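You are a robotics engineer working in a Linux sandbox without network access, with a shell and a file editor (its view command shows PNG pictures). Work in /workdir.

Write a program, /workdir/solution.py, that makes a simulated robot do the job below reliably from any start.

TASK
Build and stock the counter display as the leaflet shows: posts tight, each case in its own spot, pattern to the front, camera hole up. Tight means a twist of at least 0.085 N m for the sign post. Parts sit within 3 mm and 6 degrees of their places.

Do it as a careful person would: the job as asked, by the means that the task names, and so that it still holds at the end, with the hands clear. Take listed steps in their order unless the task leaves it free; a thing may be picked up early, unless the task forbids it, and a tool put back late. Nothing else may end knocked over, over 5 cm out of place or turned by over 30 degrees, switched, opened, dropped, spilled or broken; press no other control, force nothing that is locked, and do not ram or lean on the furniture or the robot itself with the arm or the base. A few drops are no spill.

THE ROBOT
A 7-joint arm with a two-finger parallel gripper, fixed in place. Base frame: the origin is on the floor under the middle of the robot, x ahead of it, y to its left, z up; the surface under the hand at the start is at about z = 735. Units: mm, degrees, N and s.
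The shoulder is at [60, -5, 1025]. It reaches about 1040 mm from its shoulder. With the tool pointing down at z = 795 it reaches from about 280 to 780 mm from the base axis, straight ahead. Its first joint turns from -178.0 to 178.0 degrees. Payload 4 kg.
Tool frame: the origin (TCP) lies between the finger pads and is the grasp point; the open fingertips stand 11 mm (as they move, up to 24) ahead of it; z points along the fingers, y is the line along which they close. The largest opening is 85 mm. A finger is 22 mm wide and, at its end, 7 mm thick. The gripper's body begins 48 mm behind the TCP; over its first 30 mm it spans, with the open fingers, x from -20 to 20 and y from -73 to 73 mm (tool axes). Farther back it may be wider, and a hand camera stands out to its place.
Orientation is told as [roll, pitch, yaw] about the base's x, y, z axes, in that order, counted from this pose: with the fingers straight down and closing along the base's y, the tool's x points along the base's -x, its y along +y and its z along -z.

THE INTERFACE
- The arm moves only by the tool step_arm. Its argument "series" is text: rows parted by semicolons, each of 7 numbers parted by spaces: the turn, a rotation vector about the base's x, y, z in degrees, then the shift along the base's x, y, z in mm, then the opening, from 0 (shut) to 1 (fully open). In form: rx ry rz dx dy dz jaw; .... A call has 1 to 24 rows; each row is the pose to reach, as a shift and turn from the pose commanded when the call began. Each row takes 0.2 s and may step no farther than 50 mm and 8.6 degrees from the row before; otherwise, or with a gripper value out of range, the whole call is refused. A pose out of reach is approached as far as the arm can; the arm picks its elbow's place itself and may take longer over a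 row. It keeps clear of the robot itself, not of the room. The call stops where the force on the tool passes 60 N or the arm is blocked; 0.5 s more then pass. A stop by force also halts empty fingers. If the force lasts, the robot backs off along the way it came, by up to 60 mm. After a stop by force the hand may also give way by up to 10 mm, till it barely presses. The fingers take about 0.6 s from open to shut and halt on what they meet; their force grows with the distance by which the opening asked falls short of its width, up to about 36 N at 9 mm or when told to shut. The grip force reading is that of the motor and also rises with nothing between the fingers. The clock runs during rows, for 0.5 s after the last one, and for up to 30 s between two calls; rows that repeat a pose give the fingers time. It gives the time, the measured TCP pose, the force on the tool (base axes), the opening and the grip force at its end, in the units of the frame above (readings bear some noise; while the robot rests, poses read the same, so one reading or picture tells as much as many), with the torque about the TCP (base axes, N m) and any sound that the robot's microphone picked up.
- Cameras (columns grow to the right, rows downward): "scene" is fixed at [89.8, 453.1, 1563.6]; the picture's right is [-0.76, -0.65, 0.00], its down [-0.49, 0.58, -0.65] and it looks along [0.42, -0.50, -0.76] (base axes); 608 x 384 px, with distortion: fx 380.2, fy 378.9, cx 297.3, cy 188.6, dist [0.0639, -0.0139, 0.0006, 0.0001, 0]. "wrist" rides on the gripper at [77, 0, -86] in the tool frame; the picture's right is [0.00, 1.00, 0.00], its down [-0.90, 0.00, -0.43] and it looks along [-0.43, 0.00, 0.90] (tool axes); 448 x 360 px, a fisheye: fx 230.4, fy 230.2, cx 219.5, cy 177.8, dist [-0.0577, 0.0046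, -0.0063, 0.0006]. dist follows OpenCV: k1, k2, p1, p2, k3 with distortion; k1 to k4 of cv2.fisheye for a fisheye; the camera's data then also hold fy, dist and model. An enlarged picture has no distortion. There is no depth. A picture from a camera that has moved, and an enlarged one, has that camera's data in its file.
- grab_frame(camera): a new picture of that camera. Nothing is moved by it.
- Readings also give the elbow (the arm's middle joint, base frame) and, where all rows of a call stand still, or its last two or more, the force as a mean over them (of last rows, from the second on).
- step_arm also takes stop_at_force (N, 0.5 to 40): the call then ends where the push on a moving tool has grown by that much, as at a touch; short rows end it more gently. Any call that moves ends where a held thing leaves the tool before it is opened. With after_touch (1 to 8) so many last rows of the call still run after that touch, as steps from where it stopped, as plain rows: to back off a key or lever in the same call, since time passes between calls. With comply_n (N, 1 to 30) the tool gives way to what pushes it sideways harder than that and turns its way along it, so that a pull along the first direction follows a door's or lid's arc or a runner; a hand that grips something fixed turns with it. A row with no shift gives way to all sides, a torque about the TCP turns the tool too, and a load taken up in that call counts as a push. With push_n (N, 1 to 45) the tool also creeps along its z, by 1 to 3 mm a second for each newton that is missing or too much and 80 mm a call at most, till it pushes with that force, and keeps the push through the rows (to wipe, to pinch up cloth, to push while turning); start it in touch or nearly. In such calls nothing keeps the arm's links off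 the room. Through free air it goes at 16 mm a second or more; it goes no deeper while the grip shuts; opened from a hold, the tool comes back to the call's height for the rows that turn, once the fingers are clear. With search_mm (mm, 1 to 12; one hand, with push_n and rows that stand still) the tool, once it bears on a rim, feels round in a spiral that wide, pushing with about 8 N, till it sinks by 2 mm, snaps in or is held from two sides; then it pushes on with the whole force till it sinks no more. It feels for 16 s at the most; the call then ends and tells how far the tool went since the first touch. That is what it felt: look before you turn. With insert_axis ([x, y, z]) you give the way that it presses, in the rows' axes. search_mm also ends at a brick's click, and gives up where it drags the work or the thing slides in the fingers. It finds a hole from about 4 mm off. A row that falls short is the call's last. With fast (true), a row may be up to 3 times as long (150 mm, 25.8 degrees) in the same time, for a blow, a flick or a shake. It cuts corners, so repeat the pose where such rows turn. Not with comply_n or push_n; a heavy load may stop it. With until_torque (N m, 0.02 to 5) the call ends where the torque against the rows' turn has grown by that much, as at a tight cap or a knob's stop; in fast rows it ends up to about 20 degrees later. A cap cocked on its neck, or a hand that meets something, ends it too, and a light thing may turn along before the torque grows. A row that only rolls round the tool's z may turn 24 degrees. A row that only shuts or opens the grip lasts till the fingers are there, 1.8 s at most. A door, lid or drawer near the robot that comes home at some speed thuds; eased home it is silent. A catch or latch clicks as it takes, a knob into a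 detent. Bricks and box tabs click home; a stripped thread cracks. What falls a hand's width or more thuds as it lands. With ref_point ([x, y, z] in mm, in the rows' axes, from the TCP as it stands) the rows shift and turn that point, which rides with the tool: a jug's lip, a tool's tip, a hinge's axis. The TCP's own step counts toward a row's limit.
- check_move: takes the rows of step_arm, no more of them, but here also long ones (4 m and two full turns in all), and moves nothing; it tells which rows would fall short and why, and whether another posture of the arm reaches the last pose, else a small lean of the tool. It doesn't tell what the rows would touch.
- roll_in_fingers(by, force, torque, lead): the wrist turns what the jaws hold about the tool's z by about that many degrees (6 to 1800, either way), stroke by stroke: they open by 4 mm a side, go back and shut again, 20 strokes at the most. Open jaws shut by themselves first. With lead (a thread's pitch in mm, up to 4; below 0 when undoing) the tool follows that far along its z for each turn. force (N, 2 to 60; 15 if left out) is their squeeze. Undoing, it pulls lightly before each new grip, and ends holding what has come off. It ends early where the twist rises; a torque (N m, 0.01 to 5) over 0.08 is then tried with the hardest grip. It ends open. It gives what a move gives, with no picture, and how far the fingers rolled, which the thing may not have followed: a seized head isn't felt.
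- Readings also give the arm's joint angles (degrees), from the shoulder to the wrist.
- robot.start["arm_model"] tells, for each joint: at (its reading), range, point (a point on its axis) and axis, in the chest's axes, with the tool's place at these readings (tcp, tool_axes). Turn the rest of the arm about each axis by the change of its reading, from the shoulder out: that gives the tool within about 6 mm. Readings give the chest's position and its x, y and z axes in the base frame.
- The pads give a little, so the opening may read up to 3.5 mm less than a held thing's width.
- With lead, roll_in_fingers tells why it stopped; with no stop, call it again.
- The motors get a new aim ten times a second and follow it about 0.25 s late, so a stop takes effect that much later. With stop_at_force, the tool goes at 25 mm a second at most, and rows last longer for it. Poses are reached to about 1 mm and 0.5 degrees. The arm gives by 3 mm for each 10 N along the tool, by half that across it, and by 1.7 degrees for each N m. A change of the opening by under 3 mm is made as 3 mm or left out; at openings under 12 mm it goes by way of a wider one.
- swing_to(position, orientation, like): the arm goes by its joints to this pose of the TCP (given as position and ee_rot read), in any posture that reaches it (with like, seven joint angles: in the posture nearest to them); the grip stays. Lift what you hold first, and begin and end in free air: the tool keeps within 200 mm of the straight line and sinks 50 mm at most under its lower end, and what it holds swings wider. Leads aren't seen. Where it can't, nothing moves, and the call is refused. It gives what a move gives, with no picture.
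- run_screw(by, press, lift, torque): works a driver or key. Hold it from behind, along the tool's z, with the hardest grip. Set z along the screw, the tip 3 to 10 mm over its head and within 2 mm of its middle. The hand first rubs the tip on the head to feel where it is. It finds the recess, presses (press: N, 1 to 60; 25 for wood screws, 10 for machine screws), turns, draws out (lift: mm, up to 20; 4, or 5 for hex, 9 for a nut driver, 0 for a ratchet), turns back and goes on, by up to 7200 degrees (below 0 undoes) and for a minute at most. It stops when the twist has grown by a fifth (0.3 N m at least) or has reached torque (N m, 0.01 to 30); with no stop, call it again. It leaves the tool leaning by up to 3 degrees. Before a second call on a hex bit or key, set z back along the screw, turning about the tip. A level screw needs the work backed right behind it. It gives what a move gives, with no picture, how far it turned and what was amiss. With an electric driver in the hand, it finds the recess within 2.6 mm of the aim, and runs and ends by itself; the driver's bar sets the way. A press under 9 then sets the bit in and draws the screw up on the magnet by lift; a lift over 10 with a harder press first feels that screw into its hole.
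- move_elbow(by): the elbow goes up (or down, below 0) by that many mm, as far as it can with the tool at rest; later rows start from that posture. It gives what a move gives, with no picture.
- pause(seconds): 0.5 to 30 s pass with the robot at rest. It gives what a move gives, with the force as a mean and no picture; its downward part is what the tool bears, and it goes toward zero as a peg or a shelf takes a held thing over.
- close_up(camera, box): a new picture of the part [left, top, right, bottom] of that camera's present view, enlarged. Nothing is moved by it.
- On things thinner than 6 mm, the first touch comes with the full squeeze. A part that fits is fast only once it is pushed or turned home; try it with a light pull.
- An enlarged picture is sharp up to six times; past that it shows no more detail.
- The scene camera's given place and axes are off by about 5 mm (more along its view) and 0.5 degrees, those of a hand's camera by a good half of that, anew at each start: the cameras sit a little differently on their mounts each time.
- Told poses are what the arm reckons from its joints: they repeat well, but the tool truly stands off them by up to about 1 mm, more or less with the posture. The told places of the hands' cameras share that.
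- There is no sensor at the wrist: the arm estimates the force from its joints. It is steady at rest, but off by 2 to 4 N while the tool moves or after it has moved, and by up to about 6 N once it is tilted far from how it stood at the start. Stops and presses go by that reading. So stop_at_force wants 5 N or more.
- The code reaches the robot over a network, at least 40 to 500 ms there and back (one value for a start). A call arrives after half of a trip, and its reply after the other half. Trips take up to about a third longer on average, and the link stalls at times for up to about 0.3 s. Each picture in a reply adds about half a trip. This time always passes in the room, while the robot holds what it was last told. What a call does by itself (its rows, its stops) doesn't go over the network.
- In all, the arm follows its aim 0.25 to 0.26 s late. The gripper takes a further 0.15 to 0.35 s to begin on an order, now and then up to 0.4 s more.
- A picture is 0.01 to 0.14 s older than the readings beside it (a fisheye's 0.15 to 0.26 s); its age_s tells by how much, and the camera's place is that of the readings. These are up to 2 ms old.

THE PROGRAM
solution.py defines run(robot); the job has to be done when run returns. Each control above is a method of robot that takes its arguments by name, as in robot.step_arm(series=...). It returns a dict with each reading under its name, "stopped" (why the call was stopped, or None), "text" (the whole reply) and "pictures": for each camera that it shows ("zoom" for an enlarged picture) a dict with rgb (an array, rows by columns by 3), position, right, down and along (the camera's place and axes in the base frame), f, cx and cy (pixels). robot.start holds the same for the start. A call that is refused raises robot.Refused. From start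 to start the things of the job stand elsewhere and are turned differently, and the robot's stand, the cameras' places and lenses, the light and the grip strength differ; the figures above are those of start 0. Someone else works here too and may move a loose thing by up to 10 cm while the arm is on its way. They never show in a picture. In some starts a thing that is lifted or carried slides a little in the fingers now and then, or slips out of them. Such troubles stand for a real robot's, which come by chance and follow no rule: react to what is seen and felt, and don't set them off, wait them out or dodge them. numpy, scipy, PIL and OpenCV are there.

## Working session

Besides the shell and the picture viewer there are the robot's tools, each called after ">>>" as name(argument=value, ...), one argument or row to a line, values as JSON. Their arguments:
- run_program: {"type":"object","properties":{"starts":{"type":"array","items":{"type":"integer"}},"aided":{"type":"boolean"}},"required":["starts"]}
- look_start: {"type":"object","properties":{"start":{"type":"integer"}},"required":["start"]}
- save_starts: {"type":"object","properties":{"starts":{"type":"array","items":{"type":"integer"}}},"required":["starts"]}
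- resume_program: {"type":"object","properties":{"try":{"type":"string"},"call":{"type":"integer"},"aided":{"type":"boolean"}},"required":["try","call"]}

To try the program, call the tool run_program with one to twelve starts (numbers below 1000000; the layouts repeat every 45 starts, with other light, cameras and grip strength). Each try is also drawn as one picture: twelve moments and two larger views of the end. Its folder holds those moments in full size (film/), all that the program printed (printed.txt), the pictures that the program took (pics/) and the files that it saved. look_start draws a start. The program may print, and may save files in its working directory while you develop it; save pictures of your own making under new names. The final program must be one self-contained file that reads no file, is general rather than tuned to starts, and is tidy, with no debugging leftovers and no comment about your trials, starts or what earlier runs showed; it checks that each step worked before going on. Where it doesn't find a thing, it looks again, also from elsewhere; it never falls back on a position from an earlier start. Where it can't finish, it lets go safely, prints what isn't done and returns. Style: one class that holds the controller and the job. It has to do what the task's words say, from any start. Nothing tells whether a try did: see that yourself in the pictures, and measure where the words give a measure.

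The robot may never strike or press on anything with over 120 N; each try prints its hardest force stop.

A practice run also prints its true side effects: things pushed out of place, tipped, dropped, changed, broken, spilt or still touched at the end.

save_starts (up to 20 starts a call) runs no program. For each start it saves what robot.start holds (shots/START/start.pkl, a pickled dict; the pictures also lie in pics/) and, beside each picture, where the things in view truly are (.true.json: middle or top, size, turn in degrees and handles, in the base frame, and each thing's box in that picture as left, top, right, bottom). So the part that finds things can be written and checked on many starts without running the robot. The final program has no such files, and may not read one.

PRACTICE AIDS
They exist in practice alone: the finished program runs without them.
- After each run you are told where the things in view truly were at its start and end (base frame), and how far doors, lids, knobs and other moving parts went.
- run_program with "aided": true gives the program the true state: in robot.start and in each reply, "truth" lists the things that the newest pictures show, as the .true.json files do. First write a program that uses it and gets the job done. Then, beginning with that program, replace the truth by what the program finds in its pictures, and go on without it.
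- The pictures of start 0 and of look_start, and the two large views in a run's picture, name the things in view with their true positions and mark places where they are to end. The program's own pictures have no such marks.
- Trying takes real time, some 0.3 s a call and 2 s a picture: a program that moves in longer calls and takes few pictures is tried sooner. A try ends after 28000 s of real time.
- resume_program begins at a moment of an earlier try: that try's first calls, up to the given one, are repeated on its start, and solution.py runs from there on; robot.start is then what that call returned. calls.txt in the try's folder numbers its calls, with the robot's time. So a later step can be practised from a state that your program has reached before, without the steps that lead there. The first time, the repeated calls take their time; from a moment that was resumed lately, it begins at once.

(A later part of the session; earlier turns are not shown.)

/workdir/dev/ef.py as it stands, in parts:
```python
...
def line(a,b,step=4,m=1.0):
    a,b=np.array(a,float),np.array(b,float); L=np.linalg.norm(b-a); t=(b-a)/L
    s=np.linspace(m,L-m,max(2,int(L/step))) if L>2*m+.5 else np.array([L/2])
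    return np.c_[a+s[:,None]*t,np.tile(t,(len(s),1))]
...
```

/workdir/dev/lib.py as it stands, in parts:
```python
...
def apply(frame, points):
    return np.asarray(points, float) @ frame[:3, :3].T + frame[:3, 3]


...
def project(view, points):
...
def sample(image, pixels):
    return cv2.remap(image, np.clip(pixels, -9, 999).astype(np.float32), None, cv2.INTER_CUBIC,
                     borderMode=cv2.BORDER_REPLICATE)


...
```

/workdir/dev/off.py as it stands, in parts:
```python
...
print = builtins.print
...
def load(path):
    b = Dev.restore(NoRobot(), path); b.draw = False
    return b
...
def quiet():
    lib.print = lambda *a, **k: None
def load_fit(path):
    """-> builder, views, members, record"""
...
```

View /workdir/tmp/m.png

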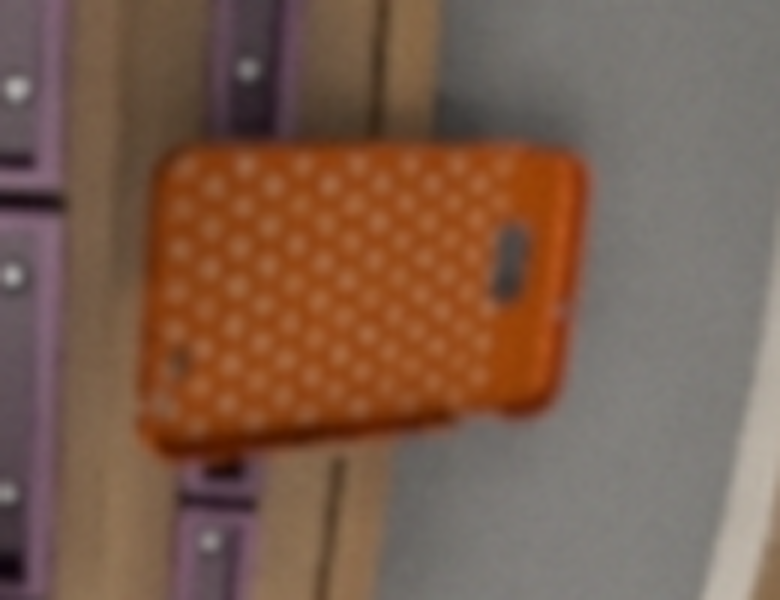

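```bash
cd /workdir/dev; cat > t11.py <<'E'
from off import *
quiet()
cols=[];seen={1:0,-1:0}
for run in ('029_start5','029_start6','029_start7','029_start8','029_start11'):
  for f in sorted(glob.glob(f'/workdir/runs/{run}/fits/*_case.pkl')):
    d=pickle.load(open(f,'rb'))
    if d['share']<0.85 or len(d['views'])>2: continue
    b,views,members,d=load_fit(f)
    P=d['change']@members[0].pose
    e=apply(inv(P),views[0].camera[:3,3]); s=int(np.sign(e[0]))
    if abs(e[0])<95 or seen[s]>=7 or not d['held']: continue
    seen[s]+=1
    y,z=np.meshgrid(np.arange(-8,8,1/6),np.arange(150,0,-1/6))
    im=sample(views[0].image,project(views[0],apply(P,np.dstack([0*y+42.7*s,y,z]))))
    im=np.clip(im,0,255).astype(np.uint8)[:,:,::-1].copy()
    cv2.putText(im,'%d'%s,(5,20),0,.6,(255,255,255),2)
    for k in range(0,150,10): cv2.line(im,(0,(150-k)*6),(8,(150-k)*6),(255,255,255)); cv2.putText(im,str(k),(9,(150-k)*6+4),0,.35,(255,255,255),1)
    cols.append((s,im))
cv2.imwrite('/workdir/tmp/m.png',np.hstack([c for s,c in sorted(cols,key=lambda c:c[0])]))
print(seen)
E
python t11.py
```

```text
{1: 7, -1: 7}
```

View /workdir/tmp/m.png

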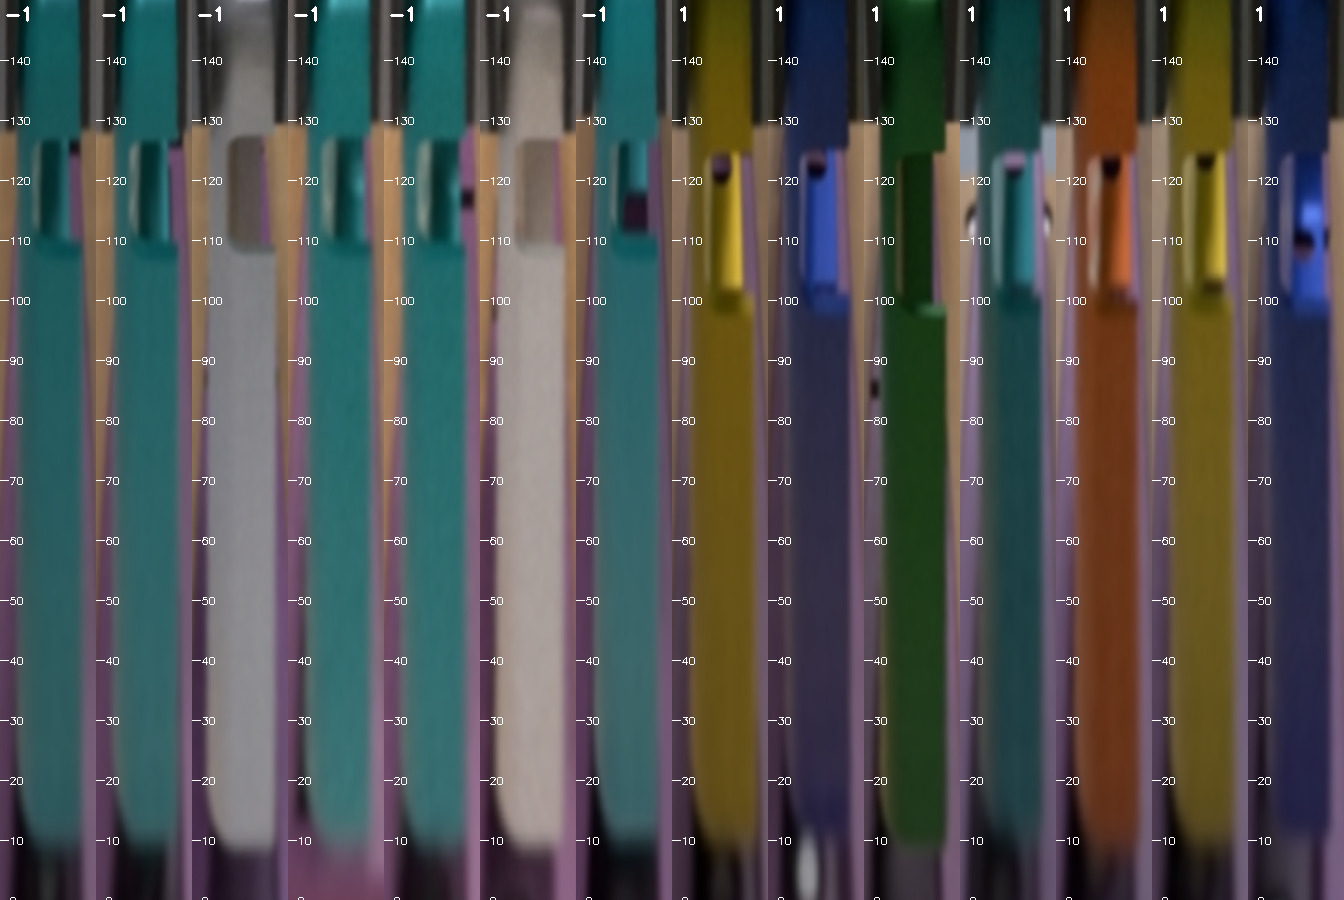

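```bash
cd /workdir/dev/src; wc -l *; cat a_geom.py b_shapes.py
```

```text
  167 a_geom.py
  108 b_shapes.py
  181 c_vision.py
   82 d_job.py
  318 e_class.py
  189 f_1find.py
  101 f_2plan.py
  223 f_3act.py
   36 f_4job.py
  130 harness.py
   18 main_all.py
   17 main_collect.py
   23 main_photo.py
   16 main_post.py
   34 main_post2.py
    6 main_prep.py
   13 main_steps.py
   27 main_win.py
   20 main_x.py
 1709 total
"""Builds and stocks the counter display in the order of its leaflet.

The wrist camera is calibrated on the plinth. Every part is found by its colour and outline and is
measured by laying a model of its edges on close-ups: before it is taken, in the hand just above
its seat, and after it is let go. Grips and routes are chosen against a box model of the bench.
Lengths are in mm and angles in degrees. A part's x runs along its length, its y to its back.
"""
from contextlib import suppress
from functools import partial
from itertools import product
from types import SimpleNamespace

import cv2
import numpy as np
from numpy.linalg import inv, norm
from scipy.optimize import least_squares, linear_sum_assignment
from scipy.sparse.csgraph import dijkstra
from scipy.spatial import ConvexHull
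from scipy.spatial.transform import Rotation

DOWN = np.diag([-1.0, 1.0, -1.0, 1.0])
UP = np.array([0.0, 0.0, 1.0])
AXES = np.vstack([np.eye(3), -np.eye(3)])
UPPER_ARM, FOREARM, WRIST = 420.8, 314.3, 309.4
FULL_OPENING = 85.0
BENCH, MAT = 735.0, 741.0
BEVEL = 0.2


# ---------------------------------------------------------------- poses and boxes

def pose(shift=(0, 0, 0), turn=(0, 0, 0)):
    """The 4 x 4 pose (or a stack of them) of a shift and a rotation vector."""
    shift, turn = np.broadcast_arrays(np.array(shift, float), np.array(turn, float))
    out = np.tile(np.eye(4), shift.shape[:-1] + (1, 1))
    out[..., :3, :3] = Rotation.from_rotvec(np.radians(turn)).as_matrix()
    out[..., :3, 3] = shift
    return out


def turn_of(frame):
    return Rotation.from_matrix(frame[..., :3, :3]).as_rotvec(degrees=True)


def raised(frame, by):
    return pose((0, 0, by)) @ frame


def levelled(frame, height, top=0.0):
    """The pose stood upright at a height, under the point that lies so far up its z."""
    return pose((*apply(frame, top * UP)[:2], height), np.degrees(np.arctan2(frame[1, 0], frame[0, 0])) * UP)


def apply(frame, points):
    return np.asarray(points, float) @ frame[:3, :3].T + frame[:3, 3]


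def unit(vectors):
    return vectors / (norm(vectors, axis=-1, keepdims=True) + 1e-12)


def dot(a, b):
    return (a * b).sum(-1)


def angle(a, b):
    return np.degrees(np.arccos(np.clip(dot(unit(a), unit(b)), -1, 1)))


def coordinates(tool, near):
    """Place, lean about x and y, and yaw of a tool pose; the yaw is counted nearest to near."""
    lean = unit(np.cross(-UP, tool[:3, 2])) * angle(-UP, tool[:3, 2])
    level = pose(turn=-lean) @ tool @ DOWN
    yaw = np.degrees(np.arctan2(level[1, 0], level[0, 0]))
    return np.r_[tool[:3, 3], lean[:2], yaw + 360 * round((near - yaw) / 360)]


def tool_pose(coords):
    coords = np.array(coords, float)
    return pose(coords[..., :3], coords[..., 3:] * (1, 1, 0)) @ pose(turn=coords[..., 3:] * UP) @ DOWN


def box(low, high):
    """A box as five rows: its three axes, its middle and its half sides."""
    low, high = np.array(low, float), np.array(high, float)
    return np.vstack([np.eye(3), (low + high) / 2, np.abs(high - low) / 2])


def moved(frame, boxes):
    """The boxes as seen from outside a frame, or from outside each of a stack of frames."""
    frame = frame[..., None, :, :]
    rows = boxes[:, :4] @ np.swapaxes(frame[..., :3, :3], -1, -2)
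    rows[..., 3, :] += frame[..., :3, 3]
    return np.concatenate([rows, np.broadcast_to(boxes[:, 4:], rows[..., :1, :].shape)], -2)


def lowest(frames, boxes):
    """For each frame, the height of the lowest corner of the boxes that ride on it."""
    riding = moved(frames, boxes)
    return (riding[..., 3, 2] - dot(np.abs(riding[..., :3, 2]), riding[..., 4, :])).min(-1)


def clearance(frames, moving, fixed, enough=25.0):
    """For each frame, the least gap between the boxes that ride on it and the fixed ones."""
    riding = moved(frames, moving)
    spans = [(np.abs(b[..., :3, :]) * b[..., 4, :, None]).sum(-2) for b in (riding, fixed)]
    apart = np.abs(riding[:, :, None, 3] - fixed[:, 3]) - spans[0][:, :, None] - spans[1]
    frame, i, j = np.nonzero(apart.max(-1) < enough)
    a, b = riding[frame, i], fixed[j]
    crossed = np.cross(a[:, :3, None], b[:, None, :3]).reshape(-1, 9, 3)
    crossed = np.where(norm(crossed, axis=2, keepdims=True) > 1e-3, unit(crossed), UP)
    axes = np.concatenate([a[:, :3], b[:, :3], crossed], 1)
    gaps = np.abs(dot(axes, (a - b)[:, None, 3]))
    for side in (a, b):
        gaps -= dot(np.abs(axes @ np.swapaxes(side[:, :3], 1, 2)), side[:, None, 4])
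    least = np.full(len(frames), enough)
    np.minimum.at(least, frame, gaps.max(1))
    return least


def hidden(points, eye, boxes, pad=0.0, behind_only=False):
    """Which points the boxes hide from the eye."""
    origin = dot(boxes[:, :3], (eye - boxes[:, 3])[:, None])
    ray = np.einsum('mij,nj->nmi', boxes[:, :3], points - eye) + 1e-9
    half = np.maximum(boxes[:, 4] + pad, 0.01)
    a, b = (-half - origin) / ray, (half - origin) / ray
    enter, leave = np.minimum(a, b).max(2), np.maximum(a, b).min(2)
    return ((enter < leave) & (enter > 0) & ((leave if behind_only else enter) < 1)).any(1)


# ---------------------------------------------------------------- the hand

def fingertip(opening):
    """How far the fingertips stand ahead of the TCP."""
    return np.sqrt(57.5 ** 2 - (opening / 2 - 5.7) ** 2) - 33


def link(a, b, width, radius=6.0):
    """The box of a finger link between two joints given as (y, z)."""
    a, b = np.r_[0.0, a], np.r_[0.0, b]
    along = unit(b - a)
    half = width, radius, (norm(b - a) + radius) / 2
    return np.array([(1, 0, 0), np.cross(along, (1, 0, 0)), along, (a + b) / 2, half])


def drum(radius, low, high):
    bar = box((-radius, -0.41 * radius, low), (radius, 0.41 * radius, high))
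    return list(moved(pose(turn=np.outer([0, 45, 90, 135], UP)), bar[None])[:, 0])


def hand_boxes(opening):
    """The gripper, its camera and the wrist in the tool frame."""
    pad, tip = opening / 2, fingertip(opening)
    knuckle = (pad + 25.2, tip - 50.5)
    crank = (np.interp(opening, (0, 12, 24, 85), (55, 57.5, 59.5, 62)),
             np.interp(opening, (0, 12, 24, 85), (-63, -66, -70, -87)))
    finger = np.array([box((-11, pad, tip - 37.5), (11, pad + 7, tip)),
                       box((-7.5, pad + 7, tip - 46), (7.5, pad + 13.3, tip - 6.5)),
                       link((pad + 8, tip - 38), knuckle, 13), link(knuckle, crank, 13),
                       link(crank, (30.6, -93), 17.5), link((13.2, -77.5), (pad + 7.5, tip - 44), 19.5)])
    body = [box((-14, -28, -70), (14, 28, -48)), box((-26, -42, -102), (26, 42, -70)),
            box((-52, -17, -120), (0, 17, -84)), box((0, -15, -130), (55, 15, -98)),
            box((62, -14, -120), (98, 14, -82)), box((0, -47, -180), (77, 47, -142))]
    return np.array([*finger, *moved(pose(turn=(0, 0, 180)), finger), *body,
                     *drum(38, -142, -100), *drum(46, -260, -142), box((-60, -60, -360), (60, 60, -260))])


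# ---------------------------------------------------------------- the parts

def oblong(x, y, z, at=(0, 0)):
    return np.array([(-x, -y, z), (x, -y, z), (x, y, z), (-x, y, z)], float) + (*at, 0)


def ring(radius, z, at=(0, 0), sides=24):
    turns = np.arange(sides) * 2 * np.pi / sides
    return np.c_[at[0] + radius * np.cos(turns), at[1] + radius * np.sin(turns), np.full(sides, z)]


def block(x, y, low, high, at=(0, 0)):
    return np.vstack([oblong(x, y, low, at), oblong(x, y, high, at)])


def rod(at, *profile):
    return np.vstack([ring(radius, z, at) for radius, z in profile])


def pin(x, y, foot):
    return rod((x, y), (3, foot), (3, foot + 5), (1.9, foot + 7))


def rounded(x, low, high, radius, y, inset=0.0):
    """An upright oblong with round corners."""
    turns = np.radians(np.arange(0, 91, 15))
    arc = (radius - inset) * np.c_[np.cos(turns), np.sin(turns)]
    top = np.vstack([arc + (x - radius, 0), (arc * (-1, 1))[::-1] - (x - radius, 0)])
    rim = np.vstack([top + (0, high - radius), (0, low + radius) - top])
    return np.c_[rim[:, 0], np.full(len(rim), y), rim[:, 1]]


def solid_edges(points):
    hull = ConvexHull(points)
    normals = hull.equations[:, :3]
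    return [(*points[np.intersect1d(hull.simplices[i], hull.simplices[j])], normals[i], normals[j])
            for i, near in enumerate(hull.neighbors) for j in near
            if i < j and normals[i] @ normals[j] < 0.9999]


def shape(solids, details=(), openings=(), step=2.0, most=200, bulk=None, **facts):
    """A model: boxes round its convex solids, and points on its edges with both face normals."""
    edges = [edge for points in (*solids, *details) for edge in solid_edges(points)]
    for loop in openings:
        face = unit(np.cross(loop[1] - loop[0], loop[2] - loop[1]))
        edges += [(a, b, face, face) for a, b in zip(loop, np.roll(loop, 1, 0))]
    samples, lines, owed = [], [], 0.0
    for line, (a, b, one, other) in enumerate(edges):
        count, owed = divmod(owed + min(norm(b - a) / step, most), 1)
        samples += [(a + (b - a) * (k + 0.5) / count, unit(b - a), one, other) for k in range(int(count))]
        lines += [line] * int(count)
    solids = solids if bulk is None else [*solids, bulk]
    boxes = np.array([box(points.min(0), points.max(0)) for points in solids])
    every = np.vstack(solids)
    corners = np.array(list(product(*zip(every.min(0), every.max(0)))))
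    return SimpleNamespace(edges=np.array(samples), lines=np.array(lines), boxes=boxes, corners=corners, step=step, **facts)


def resting(model, top):
    """The pose in which a model lies on the origin with one of its axes up."""
    frame = pose(turn=(np.cross(top, UP) if top[2] == 0 else AXES[0]) * angle(top, UP))
    corners = apply(frame, model.corners)
    return pose(-np.r_[corners.mean(0)[:2], corners[:, 2].min()]) @ frame


SIDES = (-1, 1)
COLUMNS = (-100.4, 0.0, 100.4)
HOLDER_PINS = [x + 28 * side for x in COLUMNS for side in SIDES]
FRONT_ROW, BACK_ROW, POST_ROW, CARD_ROW = -30.0, 28.0, 71.0, -68.0
RISER_X, POST_X, CARD_X, CORNER = 150.4, 85.0, 75.0, 12.0
RISER_TOP, SHELF_TOP, HOLDER_FLOOR, SHOULDER, SLOT_DEPTH = 60.0, 10.0, 8.0, 235.0, 10.0

SHAPES = {
    'plinth': shape(
        [block(160, 85, -18, 0)],
        [pin(x, FRONT_ROW, 0) for x in HOLDER_PINS]
        + [pin(RISER_X * i, BACK_ROW + 13 * j, 0) for i, j in product(SIDES, SIDES)]
        + [rod((POST_X * i, POST_ROW), (3, 0), (3, 13), (2.3, 14)) for i in SIDES],
        [oblong(30.7, 2, 0, (CARD_X * i, CARD_ROW)) for i in SIDES], step=3.0, face=(160, 85, 0)),
    'slot': shape([block(30.7, 2, -SLOT_DEPTH, 0)], step=1.5),
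    'tray': shape([block(100, 100, -16, 0)], step=3.0, face=(100, 100, 0)),
    'rack': shape([block(54, 145, -21, 0)], step=3.0, face=(54, 145, 0)),
    'post': shape(
        [rod((0, 0), (6.9, 16), (6.9, SHOULDER)), rod((0, 0), (3, SHOULDER), (3, SHOULDER + 19), (1.2, SHOULDER + 22))],
        [], [ring(8.8, 16)], step=0.8, most=30, face=(7, 7, SHOULDER), bulk=block(9, 9, 0, 16)),
    'riser': shape([block(23, 9, 0, RISER_TOP)], [pin(13 * i, 0, RISER_TOP) for i in SIDES],
                   step=1.5, face=(23, 9, RISER_TOP)),
    'shelf': shape(
        [block(160, 22.75, 0, SHELF_TOP)], [pin(x, 0, SHELF_TOP) for x in HOLDER_PINS],
        [ring(3.6, SHELF_TOP, (RISER_X * i, 13 * j)) for i, j in product(SIDES, SIDES)],
        face=(160, 23, SHELF_TOP)),
    'holder': shape([block(47.3, 11.9, 0, 26)], [], [oblong(43.8, 6.65, 26)], face=(47.3, 12, 26)),
    'sign': shape(
        [block(77.5, 2.5, 0, 50)] + [rod((POST_X * i, 0), (7.5, 0), (7.5, 30)) for i in SIDES], [],
        [ring(4, 30, (POST_X * i, 0)) for i in SIDES], face=(77.5, 2.5, 50)),
    'case': shape(
        [np.vstack([rounded(42.7, 0, 149, CORNER, y, inset)
                    for y, inset in ((5.7, 0), (-1.2, 0), (-3, 0.35), (-4.4, 1.3), (-5.35, 2.8), (-5.7, 4.5))])],
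        [], [ring(3, 149, (-9.4, 0))], face=(42.7, 5.7, 149)),
    'card': shape([block(30, 1.5, 0, 46)], step=1.5, face=(30, 1.5, 46)),
}

# Bounds of log(red / green) and log(blue / green).
TINTS = {'wood': (0.1, 0.48, -0.75, -0.15), 'purple': (0.12, 1.2, 0.1, 1.2), 'white': (-0.12, 0.12, -0.15, 0.15),
         'orange': (0.5, 1.6, -3.0, -0.45), 'yellow': (-0.05, 0.4, -3.0, -0.75), 'red': (0.55, 2.5, -0.45, 0.15),
         'green': (-3.0, -0.3, -2.0, -0.22), 'teal': (-3.0, -0.3, -0.2, 0.22), 'blue': (-3.0, -0.1, 0.35, 3.0)}
```

```bash
cd /workdir/dev/src; cat c_vision.py d_job.py
```

```text
# ---------------------------------------------------------------- pictures

def project(view, points):
    local = apply(inv(view.camera), points)
    off = np.hypot(local[..., 0], local[..., 1]) + 1e-9
    if view.dist is None:
        scale = 1 / np.maximum(local[..., 2], 1e-3)
    else:
        slant = np.arctan2(off, local[..., 2])
        bent = np.minimum(slant, 1.2) ** 2
        scale = slant * np.polyval(np.r_[view.dist[::-1], 1], bent) / off
    return view.centre + view.focal * local[..., :2] * scale[..., None]


def inside(view, pixels, margin=3):
    return ((pixels > margin) & (pixels < np.array(view.image.shape[1::-1]) - 1 - margin)).all(-1)


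def sample(image, pixels):
    return cv2.remap(image, np.clip(pixels, -9, 999).astype(np.float32), None, cv2.INTER_CUBIC,
                     borderMode=cv2.BORDER_REPLICATE)


def tinted(colours, name):
    red, green, blue = np.moveaxis(np.log(np.maximum(colours, 0) + 8), -1, 0)
    r0, r1, b0, b1 = TINTS[name]
    return (r0 < red - green) & (red - green < r1) & (b0 < blue - green) & (blue - green < b1) & (green > 3.4)


def favour(view, colour):
    """How much an edge counts at each pixel: most beside the colour that is looked for."""
    if colour not in view.maps:
        wanted = tinted(view.image, colour) if colour else np.ones(view.image.shape[:2])
        wanted = cv2.morphologyEx(wanted.astype(np.float32), cv2.MORPH_OPEN, np.ones((2, 2)))
        view.maps[colour] = 0.25 + 0.75 * cv2.dilate(wanted, np.ones((7, 7)))
    return view.maps[colour]


def plan_view(view, level, middle, reach, cell):
    """The picture as it would lie on a level plane, and where it covers that plane."""
    ticks = np.arange(-round(reach / cell), round(reach / cell) + 1) * cell
    x, y = np.meshgrid(middle[0] + ticks, middle[1] + ticks)
    pixels = project(view, np.dstack([x, y, np.full_like(x, level)]))
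    return sample(view.image, pixels), inside(view, pixels, 1)


def spot(view, face, colour, foot, middle, reach, count):
    """Likely poses of an upright part, from the colour and the four sides of its top face."""
    cell = float(np.clip(face[1] / 8, 1.3, 3.0))
    image, covered = plan_view(view, foot + face[2], middle, reach + face[0], cell)
    image = cv2.GaussianBlur(image, (0, 0), 0.7)
    slopes = [cv2.Sobel(np.log(np.maximum(image, 0) + 25), -1, *d) / 8 for d in ((1, 0), (0, 1))]
    layers = np.dstack([dot(slopes[0], slopes[0]), dot(slopes[1], slopes[1]), dot(*slopes), tinted(image, colour)])
    layers = (layers * covered[..., None]).astype(np.float32)
    size, mid = len(layers), len(layers) // 2
    long, short = round(face[0] / cell), round(face[1] / cell)
    peaks = []
    for yaw in np.arange(0, 180, np.clip(130 / long, 2.5, 6)):
        back = cv2.getRotationMatrix2D((mid, mid), float(yaw), 1.0)
        xx, yy, xy, tint = cv2.split(cv2.warpAffine(layers, back, (size, size)))
        c, s = back[0, :2]
        along = np.sqrt(np.abs(c * c * xx + s * s * yy + 2 * c * s * xy))
        across = np.sqrt(np.abs(xx + yy - along ** 2))
        sides = []
        for own, other, axis, offset, span in ((along, across, 1, long, (1, 2 * short - 1)),
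                                               (across, along, 0, short, (2 * long - 1, 1))):
            edge = np.maximum(own - 1.5 * other, 0)
            edge = cv2.blur(cv2.dilate(edge / (edge + 0.03), np.ones((3, 3))), span)
            sides += [np.roll(edge, offset * side, axis) for side in SIDES]
        score = (np.prod(np.array(sides) + 0.1, 0) ** 0.25 - 0.1) * cv2.blur(tint, (2 * long - 1, 2 * short - 1))
        for row, column in np.argwhere((score == cv2.dilate(score, np.ones((7, 7)))) & (score > 0.22)):
            place = back[:, :2].T @ (column - mid, row - mid) * cell
            peaks.append((score[row, column], *(place + middle[:2]), yaw))
    found = []
    for _, x, y, yaw in sorted(peaks, reverse=True):
        if len(found) < count and all(norm(other[:2, 3] - (x, y)) > face[1] + 3 for other in found):
            found.append(pose((x, y, foot), yaw * UP))
    return found


def edge_profiles(view, points, tangents, reach, colour):
    """Edge strength in the picture across each model edge, and the way in which a point's pixel moves."""
    pixels = project(view, points)
    along = unit(project(view, points + 0.05 * tangents) - pixels)
    across = along[:, ::-1] * (1, -1)
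    slope = np.stack([dot(project(view, points + 0.05 * axis) - pixels, across) / 0.05 for axis in np.eye(3)], 1)
    ticks = np.arange(-2 * reach - 3, 2 * reach + 4) / 2
    line = pixels[:, None] + ticks[:, None] * across[:, None]
    colours = np.mean([sample(view.image, line + k * along[:, None]) for k in (-2, -0.7, 0.7, 2)], 0)
    strength = norm(colours[:, 4:] - colours[:, :-4], axis=2) / 2
    left, mid, right = strength[:, :-2], strength[:, 1:-1], strength[:, 2:]
    peak = (mid >= left) & (mid > right) & (mid > 1.8) & inside(view, line[:, 3:-3], 1)
    offsets = ticks[3:-3] + 0.25 * (left - right) / np.minimum(left - 2 * mid + right, -1e-6)
    return peak * mid * sample(favour(view, colour), line[:, 3:-3]) ** 2, offsets, slope


def nearest_edges(view, points, tangents, gate, colour):
    """For each model point: how far off (mm) the picture's edge lies, which way, and how surely."""
    scale = view.focal[0] / norm(points - view.camera[:3, 3], axis=1)
    gates = np.maximum(gate * scale, 1.3)
    peaks, offsets, slope = edge_profiles(view, points, tangents, int(gates.max() * 1.5) + 1, colour)
    votes = np.sqrt(peaks) * np.exp(-(offsets / gates[:, None]) ** 2) * (np.abs(offsets) < 1.5 * gates[:, None])
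    best = np.arange(len(points)), votes.argmax(1)
    gain = norm(slope, axis=1)
    trust = (votes[best] > 0) * peaks[best] / (peaks[best] + 3) / (0.12 ** 2 + (0.3 / gain) ** 2)
    return offsets[best] / gain, slope / gain[:, None], trust, gates / gain


def leverage(frame, points, directions):
    """How far the points move along their directions for each shift and turn of a frame."""
    local = directions @ frame[:3, :3]
    return np.c_[local, np.radians(np.cross(apply(inv(frame), points), local))]


def importance(rows, weights):
    """What each point counts for: half by its length of edge, half by how few others tell what it tells."""
    rarity = weights * dot(rows @ inv(rows.T @ (rows * weights[:, None]) + 0.01 * np.eye(6)), rows)
    return (weights / weights.sum() + rarity / rarity.sum()) / 2


def robust_step(rows, offsets, trust, gates, lines, so_far, spread):
    """The least-squares step that brings the edges together, heedless of stray matches.

    Light on a bevel shifts a whole edge, so the points of one line are allowed a common error.
    """
    step, prior = np.zeros(len(spread)), 1 / np.array(spread, float) ** 2
    table, owner = np.c_[rows, offsets], np.eye(lines.max() + 1)[lines]
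    for power in (1, 1, 2, 2):
        weights = trust / (1 + (2.5 * (rows @ step - offsets) / gates) ** 2) ** power
        weighted = table * weights[:, None]
        common = owner.T @ weighted
        sums = table.T @ weighted - common.T @ (common / (weights @ owner + BEVEL ** -2)[:, None])
        step = np.linalg.solve(sums[:-1, :-1] + np.diag(prior), sums[:-1, -1] - prior * so_far)
    return step


def edge_maps(view, radius, colour):
    """For each of eight directions, the strongest edge of that direction within a radius of each pixel."""
    if 0 not in view.maps:
        dx, dy = (cv2.Sobel(view.image, -1, *d) / 8 for d in ((1, 0), (0, 1)))
        xx, yy, xy = dot(dx, dx), dot(dy, dy), dot(dx, dy)
        turns = np.arange(8, dtype=np.float32)[:, None, None] * np.float32(np.pi / 4)
        across = np.sqrt(np.abs((xx + yy - (xx - yy) * np.cos(turns)) / 2 - xy * np.sin(turns)))
        strength = np.maximum(across - np.roll(across, 4, 0) - 0.5, 0)
        view.maps[0] = strength / (strength + 5)
    if (radius, colour) not in view.maps:
        square = np.ones((2 * (radius // 2) + 1,) * 2)
        view.maps[radius, colour] = np.array([cv2.GaussianBlur(cv2.dilate(layer, square), (0, 0), radius / 2)
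                                              for layer in view.maps[0] * favour(view, colour)])
    return view.maps[radius, colour]


def edge_score(view, points, tangents, frame, spread, colour):
    """A function that tells how well each of many moves, in units of the spread, puts the points on edges."""
    points, tangents = points[::len(points) // 350 + 1], tangents[::len(points) // 350 + 1]
    pixels = project(view, points)
    along = unit(project(view, points + 0.05 * tangents) - pixels)
    layers = np.rint(np.arctan2(along[:, 1], along[:, 0]) * 8 / np.pi).astype(int) % 8
    motion = np.array([project(view, apply(frame @ pose(step[:3], step[3:]) @ inv(frame), points)) - pixels
                       for step in np.diag(spread) / 10]) * 10
    scale = np.sqrt((motion ** 2).sum(axis=(0, 2)).mean())
    counts = importance(dot(motion, along[:, ::-1] * (1, -1)).T, np.full(len(points), 0.01 / len(points)))

    def score(tries, width):
        maps = edge_maps(view, 2 ** int(np.clip(np.log2(0.4 * width * scale), 0, 4)), colour)
        at = np.clip(np.rint(pixels + np.tensordot(tries, motion, 1)), 0, np.array(maps.shape[:0:-1]) - 1).astype(int)
        return maps[layers, at[..., 1], at[..., 0]] @ counts

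    return score


def wide_step(scores):
    """The move that scores best, out of many tried in ever narrower clouds."""
    chance, best = np.random.default_rng(0), np.zeros((1, 6))
    for width in (1.3, 0.6, 0.3, 0.15, 0.07):
        tries = np.vstack([best, best[chance.integers(len(best), size=1500)] + width * chance.normal(size=(1500, 6))])
        merit = np.mean([score(tries, width) for score in scores], 0) - 0.003 * dot(tries, tries)
        best = tries[np.argsort(-merit)[:int(200 * width)]]
    return best[0]


# ---------------------------------------------------------------- the job

def handling(depth, entry, shallower=(0,), turns=(0, 180), yaws=(0, 180), offsets=(0,), leans=(0,), cants=(0,), shorts=(0.4,),
             pick_cants=(0,), squeeze=12.0, bias=0.0, dip=0.0, wobble=0.4, aside=0.0):
    """How a kind of part may be held and set down.

    depth, shallower: how far the fingertips reach below its top, and how much less will do.
    entry: how far above its seat it meets its pins or slot.
    turns: the ways round in which it fits. yaws, offsets, leans: of the hand on the part.
    cants, shorts: how far it may be tipped, and how far above its seat it may be, when it is let go.
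    bias: how far behind the middle of its slot it enters best. dip: how far the end under the camera leads.
    wobble: how far it may tip or twist between the pads. aside: how far it waits from a seat that it would hide.
    """
    return SimpleNamespace(**locals())


def both_ways(*values):
    return (0, *values, *(-value for value in values))


HANDLING = {
    'post': handling(36, 14, turns=range(0, 360, 15), yaws=range(0, 360, 30)),
    'riser': handling(20, 7, yaws=(0, 90, 180, 270)),
    'shelf': handling(8.3, 7, offsets=both_ways(12, 24), leans=both_ways(6), pick_cants=both_ways(3, 6)),
    'holder': handling(20, 7, shallower=(0, 7), offsets=both_ways(12, 24), leans=both_ways(7, 14, 22),
                       cants=both_ways(4, 8, 10, 12)),
    'sign': handling(22, 22, turns=(0,), aside=22.0),
    'case': handling(22, 18, turns=(0,), offsets=(33,), leans=both_ways(7, 14, 21), cants=both_ways(2, 3.5, 5, 6),
                     shorts=(1, 5), bias=-0.7, dip=4.5, wobble=2.0),
    'card': handling(16, SLOT_DEPTH, turns=(0,), yaws=(90, 270), leans=both_ways(17, 22, 28, 36, 44),
                     cants=both_ways(3, 6), shorts=(1.5,), squeeze=2.0),
}


def leaflet():
    """The leaflet's steps: kind, colour, seat on the plinth, and the earlier steps whose parts carry it."""
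    steps = []

    def entry(kind, colour, place, on=(), yaw=0):
        return SimpleNamespace(kind=kind, colour=colour, seat=pose(place, yaw * UP), on=list(on), part=None, turned=0.0)

    def add(*facts, **more):
        steps.append(entry(*facts, **more))
        return steps[-1]

    deck = RISER_TOP + SHELF_TOP
    posts = [add('post', None, (POST_X * side, POST_ROW, 0)) for side in SIDES]
    risers = [add('riser', 'white', (RISER_X * side, BACK_ROW, 0), yaw=90) for side in SIDES]
    shelf = add('shelf', 'wood', (0, BACK_ROW, RISER_TOP), risers)
    back = [add('holder', 'purple', (x, BACK_ROW, deck), [shelf]) for x in COLUMNS]
    front = [add('holder', 'purple', (x, FRONT_ROW, 0)) for x in COLUMNS]
    add('sign', 'purple', (0, POST_ROW, SHOULDER), posts)
    for holder, colour in zip(back + front, CASE_COLOURS):
        add('case', colour, holder.seat[:3, 3] + HOLDER_FLOOR * UP, [holder])
    for side, colour in zip(SIDES, ('yellow', 'red')):
        slot = entry('slot', None, (CARD_X * side, CARD_ROW, 0))
        add('card', colour, slot.seat[:3, 3] - SLOT_DEPTH * UP, [slot])
    return steps


CASE_COLOURS = ('teal', 'orange', 'yellow', 'white', 'blue', 'green')
# What the tray holds, on its own pins and in its own slots.
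TRAY = [('post', None, pose((-80, 60, 0))), ('post', None, pose((-20, 60, 0))),
        ('sign', 'purple', pose((60, 0, 0), -90 * UP)),
        ('card', 'yellow', pose((-55, -75, -SLOT_DEPTH))), ('card', 'red', pose((-55, -25, -SLOT_DEPTH)))]
RACK = [('case', None, pose((0, y, -15))) for y in range(-125, 126, 50)]
LOOSE = {'shelf': ('wood', 1), 'riser': ('white', 2), 'holder': ('purple', 6)}
# How far a part may be off from where it is expected: shifts and turns in its own frame.
SPREADS = {'post': (1, 1, 0.7, 0.7, 0.7, 0.01), 'sign': (1.5, 1.5, 1, 1.5, 0.2, 1), 'card': (1.5, 1.5, 1, 4, 0.2, 1),
           'case': (1.5, 1.5, 0.8, 2, 0.1, 1), 'riser': (2, 2, 2, 2, 2, 2), 'shelf': (2, 2, 1.5, 0.3, 0.5, 1),
           'holder': (2.5, 2.5, 3, 2.5, 2.5, 2)}
STAND_SPREADS = [(1.5, 1.5, 0.5, 0.03, 0.03, 0.5)]
LET_GO = 7.0
PITCH, TIGHT = 1.25, 0.125
NUDGES = [(0, 0), (0, 0), (0, -0.9), (0, 0.9), (1.2, 0), (-1.2, 0), (0, -1.7), (0, 1.7), (2.5, 0), (-2.5, 0)]
PARKING = list(product(range(-240, 241, 60), (-140, -180)))
HARD = 150.0
SURVEY_LEVEL = 1100.0
LOOK_LEANS = [(0, 0)] + [lean for by in (15, -15, 30, -30) for lean in ((by, 0), (0, by))]
GOOD_FIT, SURE_FIT = 0.6, 0.76
```

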